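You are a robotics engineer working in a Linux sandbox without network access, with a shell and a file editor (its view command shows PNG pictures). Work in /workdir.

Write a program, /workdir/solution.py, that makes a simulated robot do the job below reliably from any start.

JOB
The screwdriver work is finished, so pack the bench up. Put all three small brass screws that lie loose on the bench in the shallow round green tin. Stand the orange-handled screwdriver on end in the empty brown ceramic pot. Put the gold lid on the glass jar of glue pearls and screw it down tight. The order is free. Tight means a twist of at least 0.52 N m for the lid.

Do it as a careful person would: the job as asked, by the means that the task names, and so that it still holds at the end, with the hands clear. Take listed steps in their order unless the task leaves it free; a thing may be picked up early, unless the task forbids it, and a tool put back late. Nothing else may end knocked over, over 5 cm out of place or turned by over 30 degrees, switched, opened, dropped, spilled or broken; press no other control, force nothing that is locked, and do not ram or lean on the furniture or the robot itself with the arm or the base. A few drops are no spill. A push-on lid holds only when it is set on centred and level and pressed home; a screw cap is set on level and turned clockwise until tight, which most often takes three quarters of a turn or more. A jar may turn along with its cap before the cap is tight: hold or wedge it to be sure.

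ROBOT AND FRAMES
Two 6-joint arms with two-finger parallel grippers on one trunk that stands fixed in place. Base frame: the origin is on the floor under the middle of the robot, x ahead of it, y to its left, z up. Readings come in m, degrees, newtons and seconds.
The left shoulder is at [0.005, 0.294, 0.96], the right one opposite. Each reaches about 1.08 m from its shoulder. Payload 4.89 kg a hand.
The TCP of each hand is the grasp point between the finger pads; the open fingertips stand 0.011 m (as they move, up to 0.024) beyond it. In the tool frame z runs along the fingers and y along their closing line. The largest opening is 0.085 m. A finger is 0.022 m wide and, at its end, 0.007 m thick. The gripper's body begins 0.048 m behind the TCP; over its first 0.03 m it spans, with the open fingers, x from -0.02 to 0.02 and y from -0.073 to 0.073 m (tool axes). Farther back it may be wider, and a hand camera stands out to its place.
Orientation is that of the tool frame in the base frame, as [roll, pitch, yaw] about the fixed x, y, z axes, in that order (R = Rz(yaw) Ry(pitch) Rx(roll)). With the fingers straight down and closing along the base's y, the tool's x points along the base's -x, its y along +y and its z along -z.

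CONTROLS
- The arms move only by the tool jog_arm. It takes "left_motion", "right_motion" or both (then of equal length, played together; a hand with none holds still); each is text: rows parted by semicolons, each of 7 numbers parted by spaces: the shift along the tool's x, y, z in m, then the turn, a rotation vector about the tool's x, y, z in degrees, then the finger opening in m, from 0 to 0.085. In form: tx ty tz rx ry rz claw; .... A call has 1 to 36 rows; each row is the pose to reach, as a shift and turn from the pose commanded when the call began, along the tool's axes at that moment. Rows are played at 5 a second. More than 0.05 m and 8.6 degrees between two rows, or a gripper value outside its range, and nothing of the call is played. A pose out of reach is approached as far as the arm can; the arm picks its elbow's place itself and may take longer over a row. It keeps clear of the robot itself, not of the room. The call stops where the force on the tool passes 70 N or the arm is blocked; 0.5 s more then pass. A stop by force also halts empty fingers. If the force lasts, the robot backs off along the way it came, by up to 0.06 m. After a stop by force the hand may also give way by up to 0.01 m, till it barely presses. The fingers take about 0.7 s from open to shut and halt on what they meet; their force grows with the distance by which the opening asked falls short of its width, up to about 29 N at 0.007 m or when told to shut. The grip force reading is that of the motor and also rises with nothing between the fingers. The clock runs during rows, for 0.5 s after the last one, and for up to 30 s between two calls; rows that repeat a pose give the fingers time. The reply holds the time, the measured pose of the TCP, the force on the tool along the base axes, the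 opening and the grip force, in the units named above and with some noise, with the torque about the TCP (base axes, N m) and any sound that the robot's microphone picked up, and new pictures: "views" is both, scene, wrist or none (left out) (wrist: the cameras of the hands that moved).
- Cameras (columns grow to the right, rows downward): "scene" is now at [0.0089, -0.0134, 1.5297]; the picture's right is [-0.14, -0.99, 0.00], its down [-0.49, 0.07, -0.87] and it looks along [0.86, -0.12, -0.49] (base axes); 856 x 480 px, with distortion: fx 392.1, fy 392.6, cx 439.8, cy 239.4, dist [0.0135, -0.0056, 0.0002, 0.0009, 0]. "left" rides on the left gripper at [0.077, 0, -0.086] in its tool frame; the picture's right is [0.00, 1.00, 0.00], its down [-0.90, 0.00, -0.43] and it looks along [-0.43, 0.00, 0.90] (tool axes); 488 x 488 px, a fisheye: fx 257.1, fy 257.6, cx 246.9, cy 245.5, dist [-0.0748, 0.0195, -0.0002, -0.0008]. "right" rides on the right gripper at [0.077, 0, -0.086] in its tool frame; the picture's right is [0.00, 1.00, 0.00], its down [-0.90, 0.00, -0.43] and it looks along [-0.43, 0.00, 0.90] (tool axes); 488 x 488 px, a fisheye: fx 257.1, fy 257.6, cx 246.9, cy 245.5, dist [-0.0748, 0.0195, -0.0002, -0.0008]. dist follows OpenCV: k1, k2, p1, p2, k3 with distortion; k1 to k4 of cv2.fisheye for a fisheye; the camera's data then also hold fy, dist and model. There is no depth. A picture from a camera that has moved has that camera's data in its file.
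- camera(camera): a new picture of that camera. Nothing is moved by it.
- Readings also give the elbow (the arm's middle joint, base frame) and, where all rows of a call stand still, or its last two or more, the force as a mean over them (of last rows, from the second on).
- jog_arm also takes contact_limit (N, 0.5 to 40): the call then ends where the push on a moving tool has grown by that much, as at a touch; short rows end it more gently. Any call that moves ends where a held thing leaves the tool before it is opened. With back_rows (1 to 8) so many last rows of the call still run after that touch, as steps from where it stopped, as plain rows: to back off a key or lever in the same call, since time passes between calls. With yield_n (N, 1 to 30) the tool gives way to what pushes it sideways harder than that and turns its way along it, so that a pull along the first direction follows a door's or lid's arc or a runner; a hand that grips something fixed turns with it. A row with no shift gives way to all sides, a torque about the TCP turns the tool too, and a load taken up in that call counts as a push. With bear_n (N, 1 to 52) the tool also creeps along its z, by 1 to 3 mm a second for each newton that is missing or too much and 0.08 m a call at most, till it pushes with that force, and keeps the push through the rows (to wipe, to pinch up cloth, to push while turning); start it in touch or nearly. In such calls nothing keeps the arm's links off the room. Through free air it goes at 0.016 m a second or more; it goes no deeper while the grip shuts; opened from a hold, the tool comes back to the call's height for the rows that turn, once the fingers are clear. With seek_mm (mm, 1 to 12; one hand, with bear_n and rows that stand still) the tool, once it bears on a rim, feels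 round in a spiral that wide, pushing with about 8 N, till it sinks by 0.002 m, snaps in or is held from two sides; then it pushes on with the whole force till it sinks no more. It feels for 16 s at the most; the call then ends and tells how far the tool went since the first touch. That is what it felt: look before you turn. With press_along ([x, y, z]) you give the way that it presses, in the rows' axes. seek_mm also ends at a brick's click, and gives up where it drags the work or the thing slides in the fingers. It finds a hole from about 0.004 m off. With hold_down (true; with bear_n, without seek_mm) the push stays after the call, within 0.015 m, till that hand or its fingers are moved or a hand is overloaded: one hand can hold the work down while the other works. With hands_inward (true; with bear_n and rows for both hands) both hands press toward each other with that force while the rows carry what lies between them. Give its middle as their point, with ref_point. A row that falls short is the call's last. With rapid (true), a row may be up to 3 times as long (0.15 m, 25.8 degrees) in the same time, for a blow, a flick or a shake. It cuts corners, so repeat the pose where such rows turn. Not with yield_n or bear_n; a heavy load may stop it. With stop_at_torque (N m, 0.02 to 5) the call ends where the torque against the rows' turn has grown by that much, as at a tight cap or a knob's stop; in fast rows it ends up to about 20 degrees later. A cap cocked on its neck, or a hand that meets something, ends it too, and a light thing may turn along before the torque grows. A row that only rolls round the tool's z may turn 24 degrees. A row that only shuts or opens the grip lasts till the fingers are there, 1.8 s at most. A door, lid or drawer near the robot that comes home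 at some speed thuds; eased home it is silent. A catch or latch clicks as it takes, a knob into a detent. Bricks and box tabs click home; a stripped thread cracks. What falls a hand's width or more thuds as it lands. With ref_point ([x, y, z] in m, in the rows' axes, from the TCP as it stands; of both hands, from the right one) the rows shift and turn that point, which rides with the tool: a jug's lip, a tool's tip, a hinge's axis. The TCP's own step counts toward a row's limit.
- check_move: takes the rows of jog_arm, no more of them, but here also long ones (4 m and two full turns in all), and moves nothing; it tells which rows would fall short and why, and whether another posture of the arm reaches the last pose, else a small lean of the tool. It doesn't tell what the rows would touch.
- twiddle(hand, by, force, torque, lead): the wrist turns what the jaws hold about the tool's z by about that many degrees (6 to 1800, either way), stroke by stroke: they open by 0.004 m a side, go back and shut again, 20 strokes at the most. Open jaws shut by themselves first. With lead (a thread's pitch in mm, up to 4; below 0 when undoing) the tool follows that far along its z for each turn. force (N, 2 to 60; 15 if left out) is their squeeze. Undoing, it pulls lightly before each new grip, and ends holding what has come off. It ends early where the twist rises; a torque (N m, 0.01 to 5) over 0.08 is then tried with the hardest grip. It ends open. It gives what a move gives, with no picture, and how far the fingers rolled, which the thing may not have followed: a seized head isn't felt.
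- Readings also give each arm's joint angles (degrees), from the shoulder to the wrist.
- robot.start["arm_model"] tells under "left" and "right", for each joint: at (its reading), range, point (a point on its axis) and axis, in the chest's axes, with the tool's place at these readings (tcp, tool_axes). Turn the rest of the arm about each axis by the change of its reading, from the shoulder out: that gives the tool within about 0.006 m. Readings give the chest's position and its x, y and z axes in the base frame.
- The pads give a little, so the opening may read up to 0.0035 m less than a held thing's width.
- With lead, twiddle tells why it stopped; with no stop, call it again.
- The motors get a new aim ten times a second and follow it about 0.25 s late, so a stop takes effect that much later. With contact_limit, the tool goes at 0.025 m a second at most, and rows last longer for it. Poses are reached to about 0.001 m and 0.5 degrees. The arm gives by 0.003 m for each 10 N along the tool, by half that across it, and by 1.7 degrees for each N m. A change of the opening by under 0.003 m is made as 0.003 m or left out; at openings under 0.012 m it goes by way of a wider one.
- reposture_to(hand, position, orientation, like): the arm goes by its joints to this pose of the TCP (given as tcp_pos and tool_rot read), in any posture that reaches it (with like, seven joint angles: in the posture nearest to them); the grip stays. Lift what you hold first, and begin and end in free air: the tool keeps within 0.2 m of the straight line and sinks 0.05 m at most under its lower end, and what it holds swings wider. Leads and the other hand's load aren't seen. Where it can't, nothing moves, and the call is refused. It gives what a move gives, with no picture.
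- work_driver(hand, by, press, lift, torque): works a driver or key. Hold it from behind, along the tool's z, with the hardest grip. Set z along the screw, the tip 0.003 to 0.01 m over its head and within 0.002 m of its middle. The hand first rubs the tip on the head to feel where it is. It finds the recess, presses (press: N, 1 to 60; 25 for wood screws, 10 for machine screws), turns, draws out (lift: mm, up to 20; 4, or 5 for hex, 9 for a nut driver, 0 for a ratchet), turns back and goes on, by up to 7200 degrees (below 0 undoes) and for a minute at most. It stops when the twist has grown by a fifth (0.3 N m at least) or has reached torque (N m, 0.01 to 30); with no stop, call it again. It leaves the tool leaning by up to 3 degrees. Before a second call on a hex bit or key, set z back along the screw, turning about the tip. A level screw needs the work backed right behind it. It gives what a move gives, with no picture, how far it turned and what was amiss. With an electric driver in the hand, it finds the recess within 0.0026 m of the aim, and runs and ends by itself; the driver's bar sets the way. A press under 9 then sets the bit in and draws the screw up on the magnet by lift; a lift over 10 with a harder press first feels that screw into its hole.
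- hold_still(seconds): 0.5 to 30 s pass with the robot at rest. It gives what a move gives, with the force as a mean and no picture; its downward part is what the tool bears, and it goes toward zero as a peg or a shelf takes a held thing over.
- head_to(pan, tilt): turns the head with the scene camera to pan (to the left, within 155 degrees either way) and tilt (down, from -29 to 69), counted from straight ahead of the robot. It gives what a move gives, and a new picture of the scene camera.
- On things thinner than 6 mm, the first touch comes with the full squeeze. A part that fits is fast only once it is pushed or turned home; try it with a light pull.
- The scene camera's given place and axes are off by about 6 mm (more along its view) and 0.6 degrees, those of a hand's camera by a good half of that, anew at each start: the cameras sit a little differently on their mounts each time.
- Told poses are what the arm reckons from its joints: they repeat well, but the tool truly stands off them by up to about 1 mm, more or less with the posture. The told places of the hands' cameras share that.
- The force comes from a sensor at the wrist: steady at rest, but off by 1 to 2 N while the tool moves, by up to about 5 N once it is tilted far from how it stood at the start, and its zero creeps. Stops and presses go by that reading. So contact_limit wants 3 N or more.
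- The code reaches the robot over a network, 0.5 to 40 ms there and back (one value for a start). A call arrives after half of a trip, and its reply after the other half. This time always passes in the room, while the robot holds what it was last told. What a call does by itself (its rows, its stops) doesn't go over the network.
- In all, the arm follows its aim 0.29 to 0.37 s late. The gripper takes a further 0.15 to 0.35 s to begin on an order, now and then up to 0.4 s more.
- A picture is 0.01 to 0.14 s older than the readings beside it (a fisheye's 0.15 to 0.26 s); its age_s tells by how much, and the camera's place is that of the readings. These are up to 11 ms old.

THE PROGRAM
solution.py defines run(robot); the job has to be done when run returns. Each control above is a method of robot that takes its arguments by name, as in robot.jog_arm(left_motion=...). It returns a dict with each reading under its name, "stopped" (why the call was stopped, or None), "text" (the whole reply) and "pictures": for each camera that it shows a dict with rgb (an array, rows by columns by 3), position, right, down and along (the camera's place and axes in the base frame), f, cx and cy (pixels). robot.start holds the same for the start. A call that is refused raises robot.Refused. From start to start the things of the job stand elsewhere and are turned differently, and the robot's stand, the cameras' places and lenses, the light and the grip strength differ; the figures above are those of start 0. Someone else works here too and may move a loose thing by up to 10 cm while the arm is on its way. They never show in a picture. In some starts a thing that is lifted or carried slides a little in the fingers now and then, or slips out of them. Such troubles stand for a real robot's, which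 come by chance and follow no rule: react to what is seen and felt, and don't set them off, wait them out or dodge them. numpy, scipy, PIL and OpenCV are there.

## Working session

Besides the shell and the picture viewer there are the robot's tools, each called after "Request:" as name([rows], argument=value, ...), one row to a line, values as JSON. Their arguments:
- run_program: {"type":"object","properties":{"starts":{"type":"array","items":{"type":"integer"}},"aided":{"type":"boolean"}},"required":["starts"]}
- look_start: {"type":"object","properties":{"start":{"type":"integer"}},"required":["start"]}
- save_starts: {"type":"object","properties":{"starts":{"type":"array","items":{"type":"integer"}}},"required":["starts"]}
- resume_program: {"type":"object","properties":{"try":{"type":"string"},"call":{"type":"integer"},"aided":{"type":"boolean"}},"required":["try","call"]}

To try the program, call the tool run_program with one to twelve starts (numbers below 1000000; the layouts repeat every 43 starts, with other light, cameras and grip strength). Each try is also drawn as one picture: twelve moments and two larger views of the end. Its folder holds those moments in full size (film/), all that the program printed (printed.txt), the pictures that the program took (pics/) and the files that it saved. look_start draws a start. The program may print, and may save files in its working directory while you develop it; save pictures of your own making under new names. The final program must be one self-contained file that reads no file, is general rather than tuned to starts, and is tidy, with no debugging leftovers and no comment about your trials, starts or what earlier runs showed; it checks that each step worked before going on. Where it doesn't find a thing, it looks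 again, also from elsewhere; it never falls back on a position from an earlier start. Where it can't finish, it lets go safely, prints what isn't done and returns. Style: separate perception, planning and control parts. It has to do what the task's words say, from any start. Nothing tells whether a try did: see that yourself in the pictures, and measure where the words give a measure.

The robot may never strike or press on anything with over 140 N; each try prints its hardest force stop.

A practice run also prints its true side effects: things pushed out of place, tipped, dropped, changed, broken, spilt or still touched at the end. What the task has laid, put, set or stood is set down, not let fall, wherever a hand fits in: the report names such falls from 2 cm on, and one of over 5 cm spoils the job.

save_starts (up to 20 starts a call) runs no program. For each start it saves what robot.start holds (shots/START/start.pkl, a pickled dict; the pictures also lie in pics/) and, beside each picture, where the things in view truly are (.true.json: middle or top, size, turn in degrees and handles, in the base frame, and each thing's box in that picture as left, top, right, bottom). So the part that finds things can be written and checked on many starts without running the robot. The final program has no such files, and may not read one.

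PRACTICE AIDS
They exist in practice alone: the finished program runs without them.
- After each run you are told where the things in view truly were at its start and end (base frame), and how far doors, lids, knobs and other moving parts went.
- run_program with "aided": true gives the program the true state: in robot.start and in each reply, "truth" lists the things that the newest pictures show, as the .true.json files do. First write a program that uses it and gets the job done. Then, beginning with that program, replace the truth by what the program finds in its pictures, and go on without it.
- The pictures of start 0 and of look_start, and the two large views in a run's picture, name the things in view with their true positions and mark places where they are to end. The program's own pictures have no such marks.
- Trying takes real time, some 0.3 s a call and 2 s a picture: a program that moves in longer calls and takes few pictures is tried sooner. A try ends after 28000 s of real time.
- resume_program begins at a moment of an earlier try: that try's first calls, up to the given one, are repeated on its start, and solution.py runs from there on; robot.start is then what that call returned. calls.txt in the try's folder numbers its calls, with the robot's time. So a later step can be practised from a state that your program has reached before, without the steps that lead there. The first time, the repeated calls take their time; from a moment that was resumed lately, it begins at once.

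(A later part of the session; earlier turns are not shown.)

```bash
cd /workdir; cat src/38_grasps.py; cat src/50_control.py
```

```text
@dataclass(frozen=True)
class Load:
    """A thing in a hand: its frame as seen from the tool, its width there, and where it was taken up."""
    thing: Thing
    local: np.ndarray
    width: float
    taken_at: np.ndarray

    @property
    def release_opening(self):
        return min(OPEN, 1.1 * self.width + 0.01)

    def balls(self):
        """Balls in the tool frame that cover the load, and a screw also if it swings round and hangs down."""
        balls = self.thing.kind.balls()
        hanging = [[0.0, 0.0, fingertip(SHUT) + 0.008, 0.006]] * (self.thing.kind is SCREW)
        return np.vstack([np.column_stack([transform(self.local, balls[:, :3]), balls[:, 3]]), *hanging])


@dataclass(frozen=True)
class Grasp:
    """A way to take a thing, or a stack of them: pose, opening to come with, width once shut, and cost."""
    pose: np.ndarray
    opening: np.ndarray
    width: np.ndarray
    cost: np.ndarray

    def __getitem__(self, which):
        return Grasp(self.pose[which], self.opening[which], self.width[which], self.cost[which])

    def load(self, thing):
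        return Load(thing, np.linalg.inv(self.pose) @ thing.frame, self.width, self.pose)


def resting_poses(points, axes, openings, pinch_depth, gap):
    """Poses that pinch over the points, with the lowest corner of a finger `gap` above them."""
    tips = np.array([fingertip(opening) for opening in openings])
    slope_x, slope_y, slope_z = np.moveaxis(axes[:, 2], -1, 0)
    pinch = np.column_stack([-0.009 * np.clip(slope_x / 0.35, -1, 1), np.zeros(len(tips)), tips - pinch_depth])
    poses = pose_holding(points, axes, pinch)
    lowest = slope_z * tips - 0.011 * np.abs(slope_x) - (openings / 2 + 0.007) * np.abs(slope_y)
    poses[:, 2, 3] = points[..., 2] + gap - lowest
    return poses


def screw_grasps(screw):
    """With the fingertips down on the bench: best upright and from the sides, just under the head.

    Fingers that close askew swing the screw round; they do that best at its middle.
    """
    skew, along, half_turn, lean, roll, slack = combinations_of(
        (0, 10, -10, 20, -20, 32, -32, 43, -43, 52, -52, 62, -62, 75, -75, 90), (0.014, 0.009, 0.0, -0.005, -0.011),
        (0, 180), np.arange(-48.0, 33.0, 8.0), (0, 5, -5, 10, -10), (0.007, 0.0035))
    places, radii = np.transpose(SCREW.spine)
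    aside = np.abs((places - along[:, None]) * np.sin(np.radians(skew))[:, None]) + radii
    openings = np.ceil((aside.max(axis=1) + slack) / 0.002) * 0.004
    points = screw.place + along[:, None] * screw.frame[:3, 0]
    poses = resting_poses(points, tool_axes(screw.heading + skew + half_turn, lean, roll), openings, 0.003, 0.0)
    off_best = np.abs(along - 0.009 * (np.abs(skew) < 45)) / 0.02
    costs = (np.interp(np.abs(skew), (0, 20, 43, 62, 90), (0.0, 0.4, 1.4, 2.0, 4.5)) + (lean / 32) ** 2
             + np.abs(roll / 7) ** 3 + off_best * np.where(lean, 3.0, 1.0) + 0.7 * (slack < 0.005))
    return Grasp(poses, openings, np.full(len(poses), 0.008), costs)[(np.abs(skew) < 45) | (along == 0)]


def driver_grasps(driver):
    """At the collar, best leaning toward the butt so that the hand still points down once it is upright."""
    lean, roll, opening = combinations_of((-30, -15, 0, *range(15, 46, 5)), range(-20, 21, 10), (0.055, 0.043))
    about_axis = Rotation.from_rotvec(roll[:, None] * driver.frame[:3, 0], degrees=True).as_matrix()
    axes = about_axis @ tool_axes(driver.heading, -lean)
    collar = driver.place + COLLAR * driver.frame[:3, 0]
    poses = pose_holding(collar + DRIVER.axis_height * UP, axes, [0.0, 0.0, 0.012])
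    above_bench = resting_poses(collar, axes, np.minimum(opening, 0.03), 0.0, 0.002)[:, 2, 3]
    poses = backed(poses, np.maximum((above_bench - poses[:, 2, 3]) / -axes[:, 2, 2], 0.0)[:, None])
    costs = np.minimum(((lean - 27) / 12) ** 2, 3.0 - lean / 30) + (roll / 12) ** 2 + 0.5 * (opening < 0.05)
    return Grasp(poses, opening, np.full(len(poses), 0.028), costs)


def round_grasps(thing, height):
    """Across a round thing from above, with the TCP at this height over its foot."""
    heading, lean = combinations_of(np.arange(0.0, 360.0, 10.0), np.arange(-24.0, 25.0, 6.0))
    poses = make_pose(thing.place + height * UP, tool_axes(heading, lean))
    widths = np.full(len(poses), 2 * thing.kind.radius - 0.001)
    return Grasp(poses, np.minimum(widths + 0.023, OPEN), widths, (lean / 8) ** 2)


def grasps_for(thing):
    if thing.kind is SCREW:
        return screw_grasps(thing)
    if thing.kind is DRIVER:
        return driver_grasps(thing)
    return round_grasps(thing, LID_GRIP if thing.kind is LID else JAR_GRIP)


@dataclass(frozen=True)
class Goals:
    """Frames in which a thing may end and their costs, in or on a target or on the bare bench.

    It is lowered there from `rise` above, and counts as set down if it touches within `leeway`.
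    """
    frames: np.ndarray
    costs: np.ndarray
    rise: float
    leeway: float
    target: Thing = None


def bench_goals(places, headings=(0.0,)):
    if not places:
        raise OutOfReach("there is no bare place on the bench")
    frames = np.array([level_pose(place, heading) for place in places for heading in headings])
    return Goals(frames, np.zeros(len(frames)), CARRY_HEIGHT, 0.006)


def tin_goals(tin, taken):
    """Places on the tin's floor, along a radius, where the fingers keep off the points that are taken."""
    bearing, half_turn, offset = combinations_of(np.arange(0.0, 360.0, 20.0), (0, 180), (0.015, 0.004))
    places = tin.place + TIN_FLOOR * UP + offset[:, None] * direction(bearing)
    frames = np.array([level_pose(place, heading) for place, heading in zip(places, bearing + half_turn)])
    local = transform(np.linalg.inv(frames), taken)
    gaps = np.max(np.abs(local[..., :2]) - (0.015, 0.024), axis=-1).min(axis=-1, initial=1.0)
    return Goals(frames, 2.0 * ramp(-gaps, -0.004, 0.008) + 0.5 * (offset < 0.01), 0.04, 0.022, tin)


def jar_goals(jar):
    """The lid on the jar's neck."""
    frames = np.array([level_pose(jar.place + LID_SEAT * UP, heading) for heading in np.arange(0.0, 360.0, 10.0)])
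    return Goals(frames, np.zeros(len(frames)), 0.022, 0.004, jar)


def pot_goals(pot):
    """The screwdriver upright, its butt on the pot's floor."""
    middle = pot.place + (POT_FLOOR + DRIVER.length / 2) * UP
    axes = np.array([turn(UP, heading) @ turn(LEFT, -90.0) for heading in np.arange(0.0, 360.0, 10.0)])
    frames = pose_holding(middle, axes, DRIVER.axis_height * UP)
    return Goals(frames, np.zeros(len(frames)), POT.height + 0.01, 0.02, pot)


class SeatSearch:
    """The odds of where the jar's neck lies, as offsets from where it was seen."""

    def __init__(self):
        self.offsets = Grid.around((0.0, 0.0), 0.007, 0.0005).points(0.0)
        self.odds = np.exp(-np.sum(self.offsets ** 2, axis=-1) / (2 * 0.0025 ** 2))

    def likeliest(self):
        return self.offsets[np.unravel_index(np.argmax(blur(self.odds, 1.5)), self.odds.shape)]

    def missed(self, offset, hint):
        """Takes in that the lid landed on the rim at this offset, and a hint on which side the neck lies."""
        ways = self.offsets - at_height(offset, 0.0)
        distances = np.linalg.norm(ways, axis=-1) + 1e-4
        self.odds *= np.exp(2.0 * ways @ hint / (np.linalg.norm(hint) + 0.01) / distances)
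        self.odds *= (0.15 + 0.85 * ramp(distances, 0.001, 0.0018)) / self.odds.max()


@dataclass(frozen=True)
class Capping:
    """One hand holds the jar in pose `hold`; the other turns the lid in strokes of `sweep` from `heading`."""
    holder: object
    hold: np.ndarray
    turner: object
    heading: float
    sweep: float
    cost: float


# ======================================================================================
# Control
# ======================================================================================

ROWS_PER_CALL = 36
EMPTY = 0.002
TOUCH = 4.0
THREAD_PITCH = 3.5
SNUG_TWIST = 0.2
TIGHT_TWIST = 0.72
ENOUGH_TWIST = 0.6


class Rig:
    """The robot and its latest readings."""

    def __init__(self, robot):
        self.robot = robot
        self.readings = dict(robot.start)

    def call(self, control, **arguments):
        try:
            reply = getattr(self.robot, control)(**arguments)
        except self.robot.Refused as refusal:
            raise Trouble(f"{control} was refused: {refusal}") from refusal
        self.readings.update(reply)
        return reply


class Hand:
    """Moves one arm and its gripper, and reads its sensors."""

    def __init__(self, rig, side):
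        self.rig, self.side = rig, side
        self.arm = Arm(rig.robot.start, side)
        self.lens = Lens(rig.robot.start["pictures"][side])
        self.opening, self.load = OPEN, None
        self.slips = []  # the places where a screw left the fingers

    def _reading(self, name):
        return self.rig.readings[f"{self.side}_{name}"]

    @property
    def pose(self):
        axes = Rotation.from_euler("xyz", self._reading("tool_rot"), degrees=True).as_matrix()
        return make_pose(self._reading("tcp_pos"), axes)

    @property
    def joints(self):
        return np.array(self._reading("joint angles"))[TURNING_JOINTS]

    @property
    def wrist(self):
        return 1 if self.joints[4] > 0 else -1

    @property
    def width(self):
        return self._reading("width")

    @property
    def holding(self):
        """Whether something keeps the fingers from closing as far as they were told."""
        return self.width > self.opening + EMPTY

    @property
    def force(self):
        return np.array(self._reading("contact_force"))

    @property
    def twist(self):
        """The torque on the tool about the vertical."""
        return self._reading("torque")[2]

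    def look(self):
        return View(self.rig.call("camera", camera=self.side)["pictures"][self.side], self.lens, self.width)

    def _jog(self, poses, **options):
        local = np.linalg.inv(self.pose) @ poses
        rows = np.column_stack([local[:, :3, 3],
                                Rotation.from_matrix(local[:, :3, :3]).as_rotvec(degrees=True),
                                np.full(len(poses), self.opening)])
        text = ";".join(" ".join(f"{value:.5f}" for value in row) for row in rows)
        stopped = self.rig.call("jog_arm", **{f"{self.side}_motion": text}, **options)["stopped"] or ""
        if self.load:
            kind = self.load.thing.kind
            slid = kind is not SCREW and self.width < self.load.width - 0.003
            if "left the tool" in stopped or slid or not self.holding:
                self.slips += [self.pose[:3, 3]] * (kind is SCREW)
                self.let_go(lower_first=self.holding)
                raise Trouble(f"the {kind.name} slipped in the fingers")
        if stopped and "asked" not in stopped:
            raise Trouble(f"the {self.side} arm was stopped: {stopped}")
        return bool(stopped)

    def follow(self, poses, **options):
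        """Plays the poses and comes to rest; True if a touch or twist that was asked for ended it."""
        poses = np.concatenate([poses, poses[-1:]])
        for part in np.array_split(poses, math.ceil(len(poses) / ROWS_PER_CALL)):
            if self._jog(part, **options):
                return True
        length, angle = pose_gap(self.pose, poses[-1])
        if length > 0.015 or angle > 5.0:
            raise Trouble(f"the {self.side} arm fell short by {length:.3f} m, {angle:.0f} degrees")
        return False

    def move(self, pose, step=0.015):
        self.follow(straight(self.pose, pose, step))

    def settle(self, pose):
        """Takes out what a long move has left over."""
        for _ in range(2):
            length, angle = pose_gap(self.pose, pose)
            if length > 0.0012 or angle > 0.8:
                self.move(pose)

    def feel(self, pose):
        """Goes straight toward the pose, slowly at the end; True if it touched something on the way."""
        poses = straight(self.pose, pose, 0.0015)
        early, late = poses[:-12], poses[-12:]
        return self.follow(np.concatenate([early[2::3], late]), contact_limit=TOUCH)

    def press(self, force):
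        """Keeps pushing along the fingers until the hand is moved again."""
        self._jog(np.array([self.pose] * 8), bear_n=force, hold_down=True)

    def sense(self):
        """The force and the torque on the tool, as means over a few readings at rest."""
        readings = []
        for _ in range(4):
            self.rig.call("hold_still", seconds=0.5)
            readings.append([self.force, self._reading("torque")])
        return np.mean(readings, axis=0)

    def set_opening(self, opening):
        self.opening = opening
        self._jog(np.array([self.pose] * 3))

    def grip(self, width, name):
        """Shuts the fingers on something that should have this width."""
        self.set_opening(SHUT)
        if abs(self.width - width) > 0.005:
            raise Trouble(f"the fingers shut to {self.width:.4f} m, which is not the {name}")

    def pinch(self):
        """Shuts the fingers by steps, so that a screw swings round between them or is held gently by its ends."""
        before = self.force
        for opening in (*np.arange(self.opening - 0.006, 0.012, -0.006), SHUT):
            self.set_opening(opening)
            if apart(self.force, before) > TOUCH:
                raise Trouble("a finger catches on something beside the screw")
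            if self.holding and (opening == SHUT or self._reading("grip_force") > 8.0):
                return
        raise Trouble("the fingers shut without the screw")

    def let_go(self, lower_first=False):
        """Opens just enough to free the load, if need be after lowering it to a touch, and draws back."""
        load, self.load = self.load, None
        if lower_first:
            self.feel(shifted(self.pose, -0.2 * UP))
        self.set_opening(load.release_opening)
        self.move(backed(self.pose, HOVER), 0.008)

    def reposture(self, joints):
        pose = self.arm.poses(joints)
        like = np.zeros(7)
        like[TURNING_JOINTS] = joints
        angles = Rotation.from_matrix(pose[:3, :3]).as_euler("xyz", degrees=True)
        self.rig.call("reposture_to", hand=self.side, position=pose[:3, 3].tolist(),
                      orientation=angles.tolist(), like=like.tolist())
        if np.abs(self.joints - joints).max() > 10.0:
            raise Trouble(f"the {self.side} arm did not take up its posture")

    def spin(self, sweep):
        """Turns clockwise under a light push; True if a rising twist ended it."""
        poses = np.array([rolled(self.pose, angle) for angle in np.arange(3.0, sweep + 1.0, 3.0)])
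        return self._jog(poses, bear_n=5.0, stop_at_torque=SNUG_TWIST)

    def unscrew(self, most):
        """Undoes the cap in the fingers; True if it has come off and is held."""
        reply = self.rig.call("twiddle", hand=self.side, by=-most, force=40, torque=1.2, lead=-THREAD_PITCH)
        return "come off" in (reply["stopped"] or "")

    def wrench(self, sweep, step=2.0):
        """Turns clockwise in small steps until it is tight or the twist grows no more; returns the twist."""
        zero, twists = self.twist, [0.0]
        while len(twists) * step <= sweep and twists[-1] < TIGHT_TWIST:
            self._jog(np.array([rolled(self.pose, step)] * 3))
            twists.append(self.twist - zero)
            if len(twists) > 6 and max(twists[-5:]) < max(twists[:-5]) + 0.02:
                break
        return max(twists)
```

```bash
cd /workdir; cat src/40_planner.py
```

```text
class Planner:
    """Chooses poses and ways that the arms can reach and that keep clear of everything known."""

    VOXEL = 0.004

    def __init__(self, bench, hands):
        self.bench, self.hands = bench, hands
        self.relief, self.field = None, None
        self.shunned = []

    def _clutter_distance(self, points):
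        if self.relief is not self.bench.relief:
            self.relief = self.bench.relief
            skip = round(self.VOXEL / Bench.AREA.cell)
            free = self.relief[::skip, ::skip, None] <= np.arange(0.0, 0.16, self.VOXEL)
            free[-1, 0, 0] = False
            self.field = (ndimage.distance_transform_edt(free) - 0.5) * self.VOXEL
        index = (points - [*Bench.AREA.corner, self.bench.level]) / self.VOXEL
        return ndimage.map_coordinates(self.field, np.moveaxis(index, -1, 0), order=1, mode="nearest")

    @staticmethod
    def body(hand, joints, opening, load=None):
        """Balls that cover the arm, hand and load, and which of them may come down to the bench."""
        tips = np.vstack([finger_balls(opening)] + ([load.balls()] if load else []))
        tool = np.vstack([tips, hand_balls(opening)])
        links, link_radii = hand.arm.link_balls(joints)
        centres = np.concatenate([transform(hand.arm.poses(joints), tool[:, :3]), links], axis=-2)
        radii = np.concatenate([tool[:, 3], link_radii])
        return centres, radii, np.arange(len(radii)) < len(tips)

    def room(self, hand, joints, opening, load=None, but=(), other_body=None):
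        """The least gap between the arm in each of these postures and anything but the things `but`.

        The other arm counts as it stands now, unless its body is given.
        """
        centres, radii, may_touch = self.body(hand, joints, opening, load)
        gaps = np.minimum.reduce([centres[..., 2] - self.bench.level + 0.016 * may_touch,
                                  self._clutter_distance(centres),
                                  self.bench.clearance(centres, (*but, load and load.thing))]) - radii
        if other_body is None:
            other = next(each for each in self.hands if each is not hand)
            other_body = self.body(other, other.joints, other.width, other.load)
        low, high = centres.min(axis=(0, 1)) - 0.12, centres.max(axis=(0, 1)) + 0.12
        for centre, radius in zip(*other_body[:2]):
            if np.all((low < centre) & (centre < high)):
                gaps = np.minimum(gaps, np.linalg.norm(centres - centre, axis=-1) - radii - radius)
        return np.minimum(gaps.min(axis=-1), hand.arm.own_room(joints, opening))

    def strain(self, hand, stages, opening, wrist=1, margin=0.014, overlap=0.004, **surroundings):
        """The cost of passing through the stages, for each of many ways; infinite where it can't be done.

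        The models are drawn large, so a little overlap (in all, or in each stage) is costly but allowed.
        """
        joints = hand.arm.solve(np.stack(stages, axis=1), wrist)
        slack = hand.arm.slack(joints).min(axis=1)
        usable = (slack > 0) & (np.abs(np.diff(joints, axis=1)).max(axis=(1, 2), initial=0) < 90)
        costs = np.full(len(slack), np.inf)
        if usable.any():
            room = self.room(hand, joints[usable].reshape(-1, 6), opening, **surroundings).reshape(-1, len(stages))
            least = room.min(axis=1)
            tightness = (np.maximum(margin - least, 0) / 0.007) ** 2 + (np.minimum(least + 0.003, 0) / 0.002) ** 2
            costs[usable] = np.where(np.all(room + overlap > 0, axis=1), tightness, np.inf)
        return costs + (np.maximum(12 - slack, 0) / 12) ** 2

    @staticmethod
    def _travel(hand, poses):
        return np.nan_to_num(np.abs(hand.arm.solve(poses) - hand.joints).max(axis=-1)) / 250

    def shun(self, grasp, penalty):
        """Makes grasps like this one dearer from now on."""
        self.shunned.append((grasp.pose, penalty))

    def _snag_costs(self, thing, poses, opening, width):
        """What it costs that the closing fingers may catch hold of something else."""
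        pads = np.vstack([finger_balls(each) for each in np.linspace(opening, width, 5)])
        centres = transform(poses, pads[:, :3])
        gaps = np.minimum(self._clutter_distance(centres), self.bench.clearance(centres, (thing,))) - pads[:, 3]
        return (np.minimum(gaps.min(axis=1), 0) / 0.0015) ** 2

    def _grasp_costs(self, hand, thing, grasps):
        costs = grasps.cost + self._travel(hand, backed(grasps.pose, HOVER))
        by_feel = dict(margin=0.01, overlap=np.array([0.012, 0.012, 0.0])) if thing.kind is SCREW else {}
        for opening in np.unique(grasps.opening):
            poses = grasps.pose[grasps.opening == opening]
            stages = [poses, backed(poses, HOVER / 2), backed(poses, HOVER)]
            costs[grasps.opening == opening] += (self.strain(hand, stages, opening, but=(thing,), **by_feel)
                                                 + self._snag_costs(thing, poses, opening, grasps.width[0]))
        for pose, penalty in self.shunned:
            costs += penalty * (np.linalg.norm((grasps.pose - pose) * [1, 1, 1, 10], axis=(1, 2)) < 0.35)
        return costs

    def _release_costs(self, hand, load, goals):
        poses = goals.frames @ np.linalg.inv(load.local)
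        in_tin = goals.target is not None and goals.target.kind is TIN
        near = dict(but=(load.thing,) if in_tin else (load.thing, goals.target), margin=0.006 if in_tin else 0.014)
        lowering = [shifted(poses, 0.004 * UP), shifted(poses, goals.rise * UP)]
        leaving = [backed(poses, HOVER / 3), backed(poses, HOVER)]
        return poses, goals.costs + np.maximum(self.strain(hand, lowering, load.release_opening, load=load, **near),
                                               self.strain(hand, leaving, load.release_opening, **near))

    def transfer(self, thing, goals):
        """The best hand and grasp for taking the thing to one of the goals, or None."""
        grasps, best, least = grasps_for(thing), None, np.inf
        batches = np.array_split(np.argsort(grasps.cost), math.ceil(len(grasps.cost) / 500))
        for batch, hand in itertools.product((grasps[numbers] for numbers in batches), self.hands):
            if batch.cost[0] >= least:
                break
            costs, workable = self._grasp_costs(hand, thing, batch), 0
            for number in np.argsort(costs):
                if costs[number] >= least or workable >= 15:
                    break
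                cost = costs[number] + self._release_costs(hand, batch[number].load(thing), goals)[1].min()
                workable += cost < np.inf
                if cost < least:
                    best, least = (hand, replace(batch[number], cost=cost)), cost
        return best

    def release(self, hand, goals):
        """The pose in which the hand best lets go of its load."""
        poses, costs = self._release_costs(hand, hand.load, goals)
        if not np.isfinite(costs).any():
            raise Trouble(f"there is no way to set the {hand.load.thing.kind.name} down there")
        return poses[np.argmin(costs + self._travel(hand, poses))]

    def peek(self, hand, hover):
        """A pose beside the hover from which the hand's camera sees past the load."""
        shifts = np.array([0.0, 0.02, 0.035, 0.05])
        poses = shifted(hover, -shifts[:, None] * at_height(hover[:3, 0], 0.0))
        return poses[np.argmin(self.strain(hand, [poses], hand.width, margin=0.008, load=hand.load) - 40 * shifts)]

    def nudge(self, screw):
        """The best hand for tipping a standing screw over with shut fingers, and its poses before and after."""
        headings = np.arange(0.0, 360.0, 20.0)
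        push = direction(headings + 90.0)
        over = make_pose(screw.place + (fingertip(SHUT) + 0.014) * UP, tool_axes(headings))
        before, after = shifted(over, -0.022 * push), shifted(over, 0.005 * push)
        costs = self.bench.pitfalls(screw.place + 0.04 * push, 0.05, screw) + np.array(
            [self.strain(hand, [backed(before, HOVER), before, after], SHUT) for hand in self.hands])
        if not np.isfinite(costs).any():
            raise Trouble("no hand can tip the standing screw over")
        side, number = np.unravel_index(np.argmin(costs), costs.shape)
        return self.hands[side], before[number], after[number]

    def vantage(self, hand, point, height, heading=None):
        """The cost and pose of the best look down on a point from this height."""
        headings, lean, pull = combinations_of(
            np.arange(0.0, 360.0, 10.0), (0.0, -12.0, -24.0), np.arange(0.0, 0.26, 0.02))
        eyes = at_height(point, self.bench.level + height) - pull[:, None] * direction(
            heading_of(point - hand.arm.base))
        axes = tool_axes(headings, lean)
        poses = pose_holding(eyes, axes, CAMERA_PLACE)
        sight = np.einsum("nji,nj->ni", axes, at_height(point, self.bench.level) - eyes)
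        toward_fingers = np.degrees(np.arctan2(-sight[:, 0], sight[:, 2]))
        detour = self._travel(hand, poses) if heading is None else np.abs(wrap(headings - heading)) / 25
        costs = self.strain(hand, [poses, shifted(poses, -0.02 * UP)], OPEN) + detour + pull / 0.04 - lean / 20
        costs += np.maximum(np.abs(toward_fingers - 3) - 15, 0) / 4
        return costs.min(), poses[np.argmin(costs)]

    def capping(self, jar, but=()):
        """The best way to hold the jar where it stands and turn its lid, or None."""
        headings = np.arange(0.0, 360.0, 10.0)
        caps = make_pose(jar.place + (LID_SEAT + LID_GRIP - 0.004) * UP, tool_axes(headings))
        holds = backed(make_pose(jar.place + JAR_HOLD * UP, tool_axes(headings, -80.0)), 0.005)
        but, options = (jar, *but), []
        for holder, turner in itertools.permutations(self.hands):
            hold_costs = self.strain(holder, [holds, backed(holds, HOLD_HOVER / 2), backed(holds, HOLD_HOVER)], OPEN,
                                     wrist=-1, but=but, other_body=self.body(turner, PARKED, OPEN))
            for hold, hold_cost in zip(holds[np.isfinite(hold_costs)], hold_costs[np.isfinite(hold_costs)]):
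                holding = self.body(holder, holder.arm.solve(hold, -1), 2 * JAR.radius)
                cap_costs = self.strain(turner, [caps, backed(caps, HOVER)], REGRIP_OPENING,
                                        but=but, other_body=holding)
                for steps, price in ((9, 0.0), (6, 0.7)):
                    worst = np.max([np.roll(cap_costs, step) for step in range(steps + 1)], axis=0)
                    options.append(Capping(holder, hold, turner, headings[np.argmin(worst)], 10.0 * steps,
                                           hold_cost + worst.min() + price))
        return min((option for option in options if option.cost < np.inf), key=lambda option: option.cost,
                   default=None)

    def free_places(self, thing, margin):
        """Places in reach of both arms with a margin of bare bench around them, the nearest first."""
        grid = Grid.between((self.bench.edge + 0.07, -0.15), (max(0.8, self.bench.edge + 0.11), 0.3), 0.03)
        places = grid.points(self.bench.level).reshape(-1, 3)
        probes = places + 0.01 * UP
        clear = np.minimum(self.bench.clearance(probes, (thing,)), self._clutter_distance(probes)) > margin
        return sorted(places[clear], key=lambda place: apart(place, thing.place))

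    def halfway(self, thing, goals):
        """Goals on the bare bench, with room around them, from which a hand can take the thing on to its goals."""
        spots = bench_goals(self.free_places(thing, 0.04), np.arange(0.0, 360.0, 45.0))
        balls = thing.kind.balls()
        centres = transform(spots.frames, balls[:, :3])
        gaps = np.minimum.reduce([self.bench.clearance(centres, (thing,)), self._clutter_distance(centres),
                                  centres[..., 0] - self.bench.edge]) - balls[:, 3]
        costs = (4.0 * ramp(-gaps.min(axis=1), -0.06, -0.02) + np.abs(spots.frames[:, 1, 3]) / 0.3
                 + np.linalg.norm(spots.frames[:, :3, 3] - thing.place, axis=1) / 0.3)
        best, actual = np.argsort(costs)[:16], thing.frame
        for number in best:
            thing.frame = spots.frames[number]
            onward = self.transfer(thing, goals)
            costs[number] += onward[1].cost if onward else np.inf
        thing.frame = actual
        return Goals(spots.frames[best], costs[best], CARRY_HEIGHT, CARRY_HEIGHT)

    def work_place(self, jar, but=()):
        """Where the jar should stand to be screwed shut: where it is if that will do, else nearby."""
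        best, least = None, np.inf
        for place in [jar.place] + self.free_places(jar, JAR.radius + 0.025):
            distance = apart(place, jar.place)
            price = 1.5 + distance / 0.1 if distance else 0.0
            if price >= least:
                break
            capping = self.capping(Thing(jar.kind, level_pose(place, 0.0)), (jar, *but))
            if capping and price + capping.cost < least and (not distance or self.transfer(jar, bench_goals([place]))):
                best, least = place, price + capping.cost
        if best is None:
            raise Trouble("there is no place where both hands can work on the jar")
        return best

    def turning_place(self, hand, pot):
        """A pose near the pot with open bench around it, to which the hand can skim as it is."""
        here = hand.pose
        places = Grid.around(pot.place, 0.2, 0.025).points(here[2, 3]).reshape(-1, 3)
        costs = self.bench.pitfalls(places, 0.2, hand.load.thing) + 5 * np.linalg.norm(places - pot.place, axis=1)
        costs += 1.5 * ramp(-self._clutter_distance(places), -0.1, -0.03)
        best, least = here, 10.0
        for number, swing in itertools.product(np.argsort(costs), (0.0, 30.0, -30.0, 60.0, -60.0)):
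            if costs[number] >= least:
                break
            pose = make_pose(places[number], turn(UP, swing) @ here[:3, :3])
            way = shifted(straight(here, pose, 0.04, 20.0), 0.025 * UP)[:, None]
            cost = costs[number] + abs(swing) / 150 + self.strain(hand, [pose[None]], hand.width, load=hand.load)[0]
            if cost < least and self.strain(hand, way, hand.width, overlap=-0.004, load=hand.load)[0] < np.inf:
                best, least = pose, cost
        return best

    def route(self, hand, goal, but=()):
        """Poses from where the hand stands to the goal, by the best way that keeps clear."""
        start, opening = hand.pose, max(hand.opening, hand.width)
        ends = np.array([hand.joints, hand.arm.solve(goal, hand.wrist)])
        if not np.isfinite(ends).all():
            raise Trouble(f"a pose is out of the {hand.side} arm's reach")
        start_room, goal_room = self.room(hand, ends, opening, hand.load, but)

        def rooms(poses):
            """The room in each pose (none if it is out of reach), and how much is wanted there."""
            joints, room = hand.arm.solve(poses, hand.wrist), np.full(poses.shape[:-2], -1.0)
            usable = hand.arm.slack(joints) > min(0.0, *hand.arm.slack(ends)) - 1.0
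            if usable.any():
                room[usable] = self.room(hand, joints[usable], opening, hand.load, but)
            from_start, from_goal = (np.linalg.norm((poses - end)[..., :3, 3], axis=-1) for end in (start, goal))
            return room, np.minimum(0.02, np.minimum(start_room + 0.12 * from_start, goal_room + 0.12 * from_goal))

        best, least = None, np.inf
        for cost, poses in self._ways(hand, start, goal, ends, rooms):
            if cost >= least:
                break
            steady = np.abs(np.diff(np.vstack([ends[0], hand.arm.solve(poses, hand.wrist)]), axis=0)).max() < 30
            if steady:
                room, wanted = rooms(poses)
                cost += 40 * max((wanted - room).max() - 0.003, 0.0)
                if cost < least and room.min() > min(0.004, start_room - 0.002, goal_room - 0.002):
                    best, least = poses, cost
        if best is None:
            raise Trouble(f"there is no clear way for the {hand.side} arm")
        return best

    @staticmethod
    def _skim(poses, rooms):
        """The places of the poses, each raised just as far as it and its neighbours need to keep clear."""
        lifts = np.arange(0.0, 0.2, 0.0125)
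        room, wanted = rooms(shifted(poses[:, None], lifts[:, None] * UP))
        needed = lifts[np.argmax(room > wanted - 0.001, axis=1)]
        return poses[:, :3, 3] + ndimage.maximum_filter1d(needed, 3)[:, None] * UP

    def _risk(self, load, track):
        middles = (track[1:] + track[:-1]) / 2
        harm = self.bench.pitfalls(middles, np.maximum(middles[:, 2] - load.taken_at[2, 3], 0.0), load.thing)
        return harm @ np.linalg.norm(np.diff(track, axis=0), axis=1)

    def _ways(self, hand, start, goal, ends, rooms):
        """Yields costs and ways to the goal, the cheapest first: up and back, across in a bow, and down again.

        Empty hands go high. Loads keep low and off places where a slip would lose them.
        """
        (here, there), options = (start[:3, 3], goal[:3, 3]), []
        lowest, far = min(here[2], there[2]), apart(here, there) > 0.06
        wished = max(lowest, self.bench.level + TRAVEL_HEIGHT * (far and not hand.load))
        floors = {wished, *(lowest + lift for lift in (0.0, 0.02, 0.045, 0.08, 0.12, 0.17, 0.24))}
        bows = (0.0, 0.05, -0.05, 0.1, -0.1, 0.16, -0.16) if far else (0.0,)
        share = np.linspace(0.0, 1.0, 25)
        aside = np.sin(np.pi * share)[:, None] * direction(heading_of(there - here) + 90.0)
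        turning = hand.arm.poses(np.linspace(*ends, len(share)))
        for floor, pull, bow in itertools.product(floors, (0.0, 0.05, 0.11, 0.2), bows):
            first, second = (at_height(end, max(end[2], floor)) - pull * (apart(end, hand.arm.base) > 0.6)
                             * direction(heading_of(end - hand.arm.base)) for end in (here, there))
            track = np.linspace(first, second, len(share)) + bow * aside
            if hand.load and floor == lowest and not pull:
                track = self._skim(make_pose(track, turning[:, :3, :3]), rooms)
            cost = self._risk(hand.load, np.vstack([here, track, there])) if hand.load else abs(floor - wished)
            options.append((cost + 0.4 * pull + 0.2 * abs(bow), track))
        step, swing = (0.02, 5.0) if hand.load else (0.035, 7.0)
        rows_to_turn = [pose_gap(a, b)[1] / swing + 1e-6 for a, b in zip(turning, turning[1:])]
        for cost, track in sorted(options, key=lambda option: option[0]):
            rows = np.cumsum([0.0, *np.maximum(np.linalg.norm(np.diff(track, axis=0), axis=1) / step, rows_to_turn)])
            shares = np.interp(np.linspace(0.0, rows[-1], 1 + math.ceil(rows[-1])), rows, share)
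            across = make_pose(np.column_stack([np.interp(shares, share, values) for values in track.T]),
                               hand.arm.poses(ends[0] + shares[:, None] * (ends[1] - ends[0]))[:, :3, :3])
            across[0, :3, :3], across[-1, :3, :3] = start[:3, :3], goal[:3, :3]
            rise, descent = straight(start, across[0], step), straight(across[-1], goal, step)
            yield cost, np.concatenate([rise, across[1:], descent])
```

```bash
cd /workdir; cat src/60_worker.py src/70_job.py
```

```text
STATIONS = {"left": ((0.70, 0.39, -30), (0.86, 0.35, -70), (0.86, 0.20, -110), (0.60, 0.25, 0), (0.68, 0.12, 20),
                     (0.86, 0.06, 110)),
            "right": ((0.68, -0.52, 30), (0.86, -0.43, 110), (0.68, -0.32, -20), (0.86, -0.22, -110),
                      (0.86, -0.07, -70), (0.62, -0.12, 10))}
STATION_SHIFTS = ((0.0, 0.0), (0.02, 0.05), (0.03, -0.05), (-0.03, 0.02))
SURVEY_HEIGHT = 0.27
JAR_WEIGHT = 2.1
SEATING_PUSH = 5.0
PINCH_TRIES, SEAT_TRIES = 4, 12
LEAST_TURN, MOST_TURN = 150.0, 450.0


class Worker:
    """The robot's skills. Each checks its own outcome and draws back before it reports trouble."""

    def __init__(self, robot):
        rig = Rig(robot)
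        self.hands = [Hand(rig, side) for side in ("left", "right")]
        self.bench = Bench()
        self.planner = Planner(self.bench, self.hands)
        self.surveys = 0
        self.lifted = defaultdict(list)  # for each kind of thing, the places where one was taken up

    def go(self, hand, pose, but=()):
        hand.follow(self.planner.route(hand, pose, but))

    def look(self, hand):
        view = hand.look()
        self.bench.review(view)
        return view

    def park(self, but=None):
        for hand in self.hands:
            if hand is not but and np.abs(hand.joints - PARKED).max() > 10.0:
                self.go(hand, hand.arm.poses(PARKED if hand.wrist > 0 else SIDEWAYS))
                if hand.wrist < 0:
                    hand.reposture(PARKED)

    def survey(self):
        """Looks the whole bench over, from other places each time, and models it anew."""
        shift, views = STATION_SHIFTS[self.surveys % len(STATION_SHIFTS)], []
        height = SURVEY_HEIGHT + (0.06 if self.lifted[DRIVER.name] else 0.0)
        for hand in self.hands:
            self.park(but=hand)
            hand.opening = OPEN
            for x, y, heading in STATIONS[hand.side]:
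                cost, pose = self.planner.vantage(hand, np.array([x + shift[0], y + shift[1], 0.0]), height, heading)
                if cost < np.inf:
                    self.go(hand, pose)
                    views.append(hand.look())
        self.park()
        if not self.surveys:
            self.bench.calibrate(views)
        self.surveys += 1
        self.bench.find_things(views, self.lifted, [place for hand in self.hands for place in hand.slips])

    def inspect(self, thing, hand=None):
        """Looks down on a thing from close by and corrects its place; returns the view."""
        height = max(0.2, thing.kind.height + 0.15)
        vantages = {each: self.planner.vantage(each, thing.place, height) for each in ([hand] if hand else self.hands)}
        if not hand:
            hand = min(vantages, key=lambda each: vantages[each][0])
            self.park(but=hand)
        if vantages[hand][0] == np.inf:
            raise OutOfSight(f"there is no way to look at the {thing.kind.name}")
        hand.opening = OPEN
        self.go(hand, vantages[hand][1])
        view = self.look(hand)
        self.bench.relocate(thing, view)
        return view

    def _hover_over(self, thing, goals):
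        """Brings a hand over the thing, going by what its own camera sees; returns it and its grasp."""
        looked, hidden = None, False
        for _ in range(5):
            plan = self.planner.transfer(thing, goals)
            if not plan:
                raise OutOfReach(f"no hand can take the {thing.kind.name} where it belongs")
            hand, grasp = plan
            hover = backed(grasp.pose, HOVER)
            length, angle = pose_gap(hand.pose, hover)
            ready = hand is looked and (hidden or length < 0.015 and angle < 15.0)
            self.park(but=hand)
            hand.opening = float(grasp.opening)
            self.go(hand, hover)
            if ready:
                return hand, grasp
            try:
                self.bench.relocate(thing, self.look(hand))
            except OutOfSight:
                self.inspect(thing, hand)
                hidden = True
            looked = hand
        raise Trouble(f"the {thing.kind.name} shows in another place at each look")

    def _close_on(self, hand, thing, grasp):
        on_bench = thing.kind is SCREW
        hand.feel(backed(grasp.pose, -0.004 * on_bench))
        if (grasp.pose[:3, 3] - hand.pose[:3, 3]) @ grasp.pose[:3, 2] > 0.0035:
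            self.planner.shun(grasp, 3.0)
            raise Trouble(f"the fingers met something on their way to the {thing.kind.name}")
        if on_bench:
            rise_of_lower_finger = (grasp.opening - grasp.width) / 2 * abs(grasp.pose[2, 1])
            hand.move(shifted(hand.pose, -rise_of_lower_finger * UP))
            hand.pinch()
        else:
            hand.settle(grasp.pose)
            hand.grip(grasp.width, thing.kind.name)

    def pick(self, thing, goals):
        """Takes the thing up in a grasp that suits the goals; returns the hand."""
        for tries_left in reversed(range(PINCH_TRIES if thing.kind is SCREW else 1)):
            hand, grasp = self._hover_over(thing, goals)
            try:
                self._close_on(hand, thing, grasp)
                break
            except Trouble:
                self.planner.shun(grasp, 1.0)
                hand.set_opening(float(grasp.opening))
                hand.move(backed(hand.pose, HOVER))
                if not tries_left:
                    raise
        gripped = shifted(hand.pose, grasp.pose[:3, 1] * ((grasp.pose - hand.pose)[:3, 3] @ grasp.pose[:3, 1]))
        hand.load = Load(thing, np.linalg.inv(gripped) @ thing.frame, hand.width, hand.pose)
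        self.lifted[thing.kind.name].append(thing.place)
        hand.move(shifted(hand.pose, CARRY_HEIGHT * UP), 0.008)
        return hand

    def place(self, hand, goals_now):
        """Carries the load to the best of its goals, looks at the target again and sets the load down."""
        goals = goals_now()
        target = goals.target and goals.target.kind
        if target is POT:
            self.go(hand, self.planner.turning_place(hand, goals.target))
        if target:
            hover = shifted(self.planner.release(hand, goals), goals.rise * UP)
            self.go(hand, self.planner.peek(hand, hover))
            view = self.look(hand)
            if target is POT and not butt_shows(hand.pose @ hand.load.local, view):
                raise Trouble("the screwdriver has shifted in the fingers")
            self.bench.relocate(goals.target, view)
            goals = goals_now()
        pose = self.planner.release(hand, goals)
        self.go(hand, shifted(pose, goals.rise * UP), (goals.target,))
        if target is JAR:
            self.seat_lid(hand, pose)
        else:
            self.lower(hand, pose, goals.rise, goals.leeway)
        if target is POT and butt_shows(hand.pose @ hand.load.local, hand.look()):
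            hand.move(shifted(pose, goals.rise * UP))
            raise Trouble("the screwdriver has missed the pot")
        hand.load.thing.frame = hand.pose @ hand.load.local
        hand.let_go()

    @staticmethod
    def lower(hand, pose, rise, leeway):
        """Lowers the load from `rise` above the pose until it touches, which it must do within `leeway`."""
        hand.settle(shifted(pose, rise * UP))
        if not hand.feel(shifted(pose, -0.015 * UP)) or hand.pose[2, 3] - pose[2, 3] > leeway:
            hand.move(shifted(pose, rise * UP))
            raise Trouble(f"the {hand.load.thing.kind.name} did not come to rest at the height where it should")

    @staticmethod
    def seat_lid(hand, pose):
        """Feels the lid onto the neck, where it shows its seat by its depth and by taking up the jar's weight.

        While it lands on the rim instead, the torque tells on which side the neck lies.
        """
        search, unladen, deep_landings = SeatSearch(), None, 0
        for _ in range(SEAT_TRIES):
            offset = search.likeliest()
            above = shifted(pose, offset + 0.015 * UP)
            hand.move(above)
            hand.settle(above)
            (*_, free_force), free_torque = hand.sense()
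            unladen = free_force if unladen is None else unladen
            if not hand.feel(shifted(above, -0.028 * UP)):
                break
            hand.press(max(SEATING_PUSH + unladen, 1.0))
            toward_neck = np.cross(UP, hand.sense()[1] - free_torque)
            landed = hand.pose
            deep = landed[2, 3] - pose[2, 3] < 0.0035
            deep_landings += deep
            hand.move(shifted(landed, 0.006 * UP))
            weight = max(unladen, free_force) - hand.sense()[0][2]
            if weight > (0.45 if deep else 0.75) * JAR_WEIGHT or deep_landings == 3:
                if hand.feel(shifted(landed, -0.015 * UP)):
                    return
            if not deep:
                search.missed(offset, toward_neck)
        hand.move(shifted(pose, 0.015 * UP))
        raise Trouble("the lid does not find its seat on the jar")

    def topple(self, screw):
        """Tips over a screw that stands on its head."""
        hand, before, after = self.planner.nudge(screw)
        self.park(but=hand)
        hand.opening = SHUT
        self.go(hand, backed(before, HOVER))
        if not hand.feel(before):
            hand.feel(after)
        hand.move(backed(hand.pose, HOVER))

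    def carry(self, thing, goals_now):
        """Takes the thing to one of its goals, by way of the bench's middle if no one hand can."""
        try:
            hand = self.pick(thing, goals_now())
        except OutOfReach:
            halfway = self.planner.halfway(thing, goals_now())
            self.place(self.pick(thing, halfway), lambda: halfway)
            hand = self.pick(thing, goals_now())
        self.place(hand, goals_now)

    def take_hold(self, capping, jar):
        """Grips the jar from the side, while the other hand's camera makes sure of its place."""
        holder = capping.holder
        self.park()
        holder.opening = OPEN
        holder.reposture(SIDEWAYS)
        planned = jar.place.copy()
        self.go(holder, backed(capping.hold, HOLD_HOVER))
        self.inspect(jar, capping.turner)
        hold = shifted(capping.hold, jar.place - planned)
        holder.settle(backed(hold, HOLD_HOVER))
        if holder.feel(hold):
            raise Trouble("the fingers met something on their way to the jar")
        holder.grip(2 * JAR.radius - 0.001, "jar")

    def screw_down(self, capping, jar):
        """Runs the lid down stroke by stroke, then tightens it until the twist is measured to be enough."""
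        turner = capping.turner
        self.inspect(jar, turner)
        start = make_pose(jar.place + (LID_SEAT + LID_GRIP - 0.002) * UP, tool_axes(capping.heading))
        turner.opening = 0.08
        self.go(turner, backed(start, HOVER))
        turner.settle(backed(start, HOVER))
        try:
            if turner.feel(start):
                raise Trouble("the fingers met something on their way to the lid")
            turned, snug = 0.0, False
            while not snug and turned < MOST_TURN:
                self._regrip(turner, start)
                snug = turner.spin(capping.sweep)
                turned += roll_between(start, turner.pose)
            if not LEAST_TURN < turned < MOST_TURN:
                self._take_lid_off(turner, jar)
                raise Trouble("the lid does not run in its thread")
            for _ in range(2):
                self._regrip(turner, start)
                if turner.wrench(capping.sweep) > ENOUGH_TWIST:
                    return
            raise Trouble("the lid does not get tight")
        finally:
            if not turner.load:
                turner.set_opening(REGRIP_OPENING)
                turner.move(backed(turner.pose, HOVER))

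    @staticmethod
    def _regrip(turner, start):
        if turner.opening == SHUT:
            turner.set_opening(REGRIP_OPENING)
            turner.move(start)
        turner.settle(start)
        turner.grip(2 * LID.radius - 0.001, "lid")

    def _take_lid_off(self, turner, jar):
        """Undoes the lid and lifts it, to be put back on a bare spot of the bench."""
        lid = Thing(LID, level_pose(jar.place + LID_SEAT * UP, 0.0))
        places = self.planner.free_places(lid, 0.07)[:6]
        if places and turner.unscrew(MOST_TURN + 180.0):
            turner.load = Load(lid, np.linalg.inv(turner.pose) @ level_pose(
                turner.pose[:3, 3] - LID_GRIP * UP, 0.0), turner.width, turner.pose)
            turner.move(backed(turner.pose, 0.02))
            spot = self.planner.release(turner, bench_goals(places, np.arange(0.0, 360.0, 30.0)))
            turner.load = replace(turner.load, taken_at=spot)

    @staticmethod
    def give_up_hold(holder):
        holder.set_opening(OPEN)
        holder.move(backed(holder.pose, HOLD_HOVER), 0.008)

    def put_back(self, hand):
        """Returns the load to where it was taken up, or failing that sets it down on the spot."""
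        try:
            way = self.planner.route(hand, shifted(hand.load.taken_at, 0.025 * UP))
            if not hand.follow(way, contact_limit=3 * TOUCH):
                self.lower(hand, hand.load.taken_at, 0.025, 0.025)
                hand.let_go()
        finally:
            if hand.load:
                hand.let_go(lower_first=True)

    def empty_hands(self):
        for hand in self.hands:
            if hand.load:
                self.put_back(hand)


# ======================================================================================
# The job
# ======================================================================================

SCREW_COUNT = 3
MOST_FAILURES = 8


class Job:
    """The three parts of the job, each of which can be taken up again after trouble."""

    def __init__(self, robot):
        self.worker = Worker(robot)
        self.bench, self.planner = self.worker.bench, self.worker.planner
        self.tried_places = []
        self.lid_is_tight = False

    def the(self, kind):
        for thing in self.bench.all_of(kind):
            return thing
        raise Trouble(f"the {kind.name} was not found")

    def next_screw(self):
        """The best sighting of a screw, those tried before coming last; a doubtful one is looked at first."""
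        for screw in sorted(self.bench.all_of(SCREW), key=lambda thing: -thing.fit + 0.1 * sum(
                apart(thing.place, place) < 0.01 for place in self.tried_places)):
            self.tried_places.append(screw.place)
            try:
                if screw.doubtful:
                    self.worker.inspect(screw)
                return screw
            except OutOfSight:
                self.bench.things.remove(screw)
        for screw in self.bench.standing:
            self.worker.topple(screw)
        raise Trouble("no further screw was found lying on the bench")

    def pack_screws(self):
        tin = self.the(TIN)
        while True:
            count, taken = screws_in(tin, self.worker.inspect(tin))
            if min(count, len(self.worker.lifted[SCREW.name])) >= SCREW_COUNT:
                return
            screw = self.next_screw()
            self.worker.carry(screw, lambda: tin_goals(tin, taken))
            self.bench.things.remove(screw)

    def move_jar(self, jar, place):
        if apart(jar.place, place) > 0.015:
            self.worker.carry(jar, lambda: bench_goals([place]))

    def seal_jar(self):
        jar = self.the(JAR)
        if not self.lid_is_tight:
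            self.worker.inspect(jar)
            self.worker.park()
            self.move_jar(jar, self.planner.work_place(jar, self.bench.all_of(LID)))
            if jar.kind is not SHUT_JAR:
                lid = self.the(LID)
                self.worker.carry(lid, lambda: jar_goals(jar))
                self.bench.things.remove(lid)
                jar.kind = SHUT_JAR
            capping = self.planner.capping(jar)
            if not capping:
                raise Trouble("the hands cannot both work on the jar where it stands")
            try:
                self.worker.take_hold(capping, jar)
                self.worker.screw_down(capping, jar)
                self.lid_is_tight = True
            finally:
                if capping.holder.wrist < 0:
                    self.worker.give_up_hold(capping.holder)
            self.worker.park()
        if self.worker.lifted[JAR.name]:
            self.move_jar(jar, self.worker.lifted[JAR.name][0])

    def stand_driver(self):
        pot = self.the(POT)
        if pot.kind is FULL_POT:
            return
        driver = self.the(DRIVER)
        self.worker.inspect(pot)
        self.worker.carry(driver, lambda: pot_goals(pot))
        self.bench.things.remove(driver)
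        pot.kind = FULL_POT
        hand = min(self.worker.hands, key=lambda each: apart(each.pose[:3, 3], pot.place))
        if not collar_shows(pot, [hand.look()]):
            raise Trouble("the screwdriver does not show in the pot")

    @staticmethod
    def attempt(*steps):
        """Takes the steps in turn and tells whether they all went through; no fault may leave a load aloft."""
        try:
            for step in steps:
                step()
        except Exception as trouble:
            print(f"Trouble: {trouble}.")
            return False
        return True

    def run(self):
        undone = {self.pack_screws: "the screws are not all in the tin",
                  self.seal_jar: "the jar does not stand in its place with the lid tight",
                  self.stand_driver: "the screwdriver does not stand in the pot"}
        failures, up_to_date = Counter(), False
        while undone:
            part = min(undone, key=lambda each: failures[each] // (MOST_FAILURES // 2))
            if failures[part] >= MOST_FAILURES:
                break
            preparations = () if up_to_date else (self.worker.empty_hands, self.worker.survey)
            up_to_date = self.attempt(*preparations, part)
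            if up_to_date:
                del undone[part]
            else:
                failures[part] += 1
        self.attempt(self.worker.empty_hands)
        self.attempt(self.worker.park)
        for complaint in undone.values():
            print(f"Not done: {complaint}.")


def run(robot):
    Job(robot).run()
```

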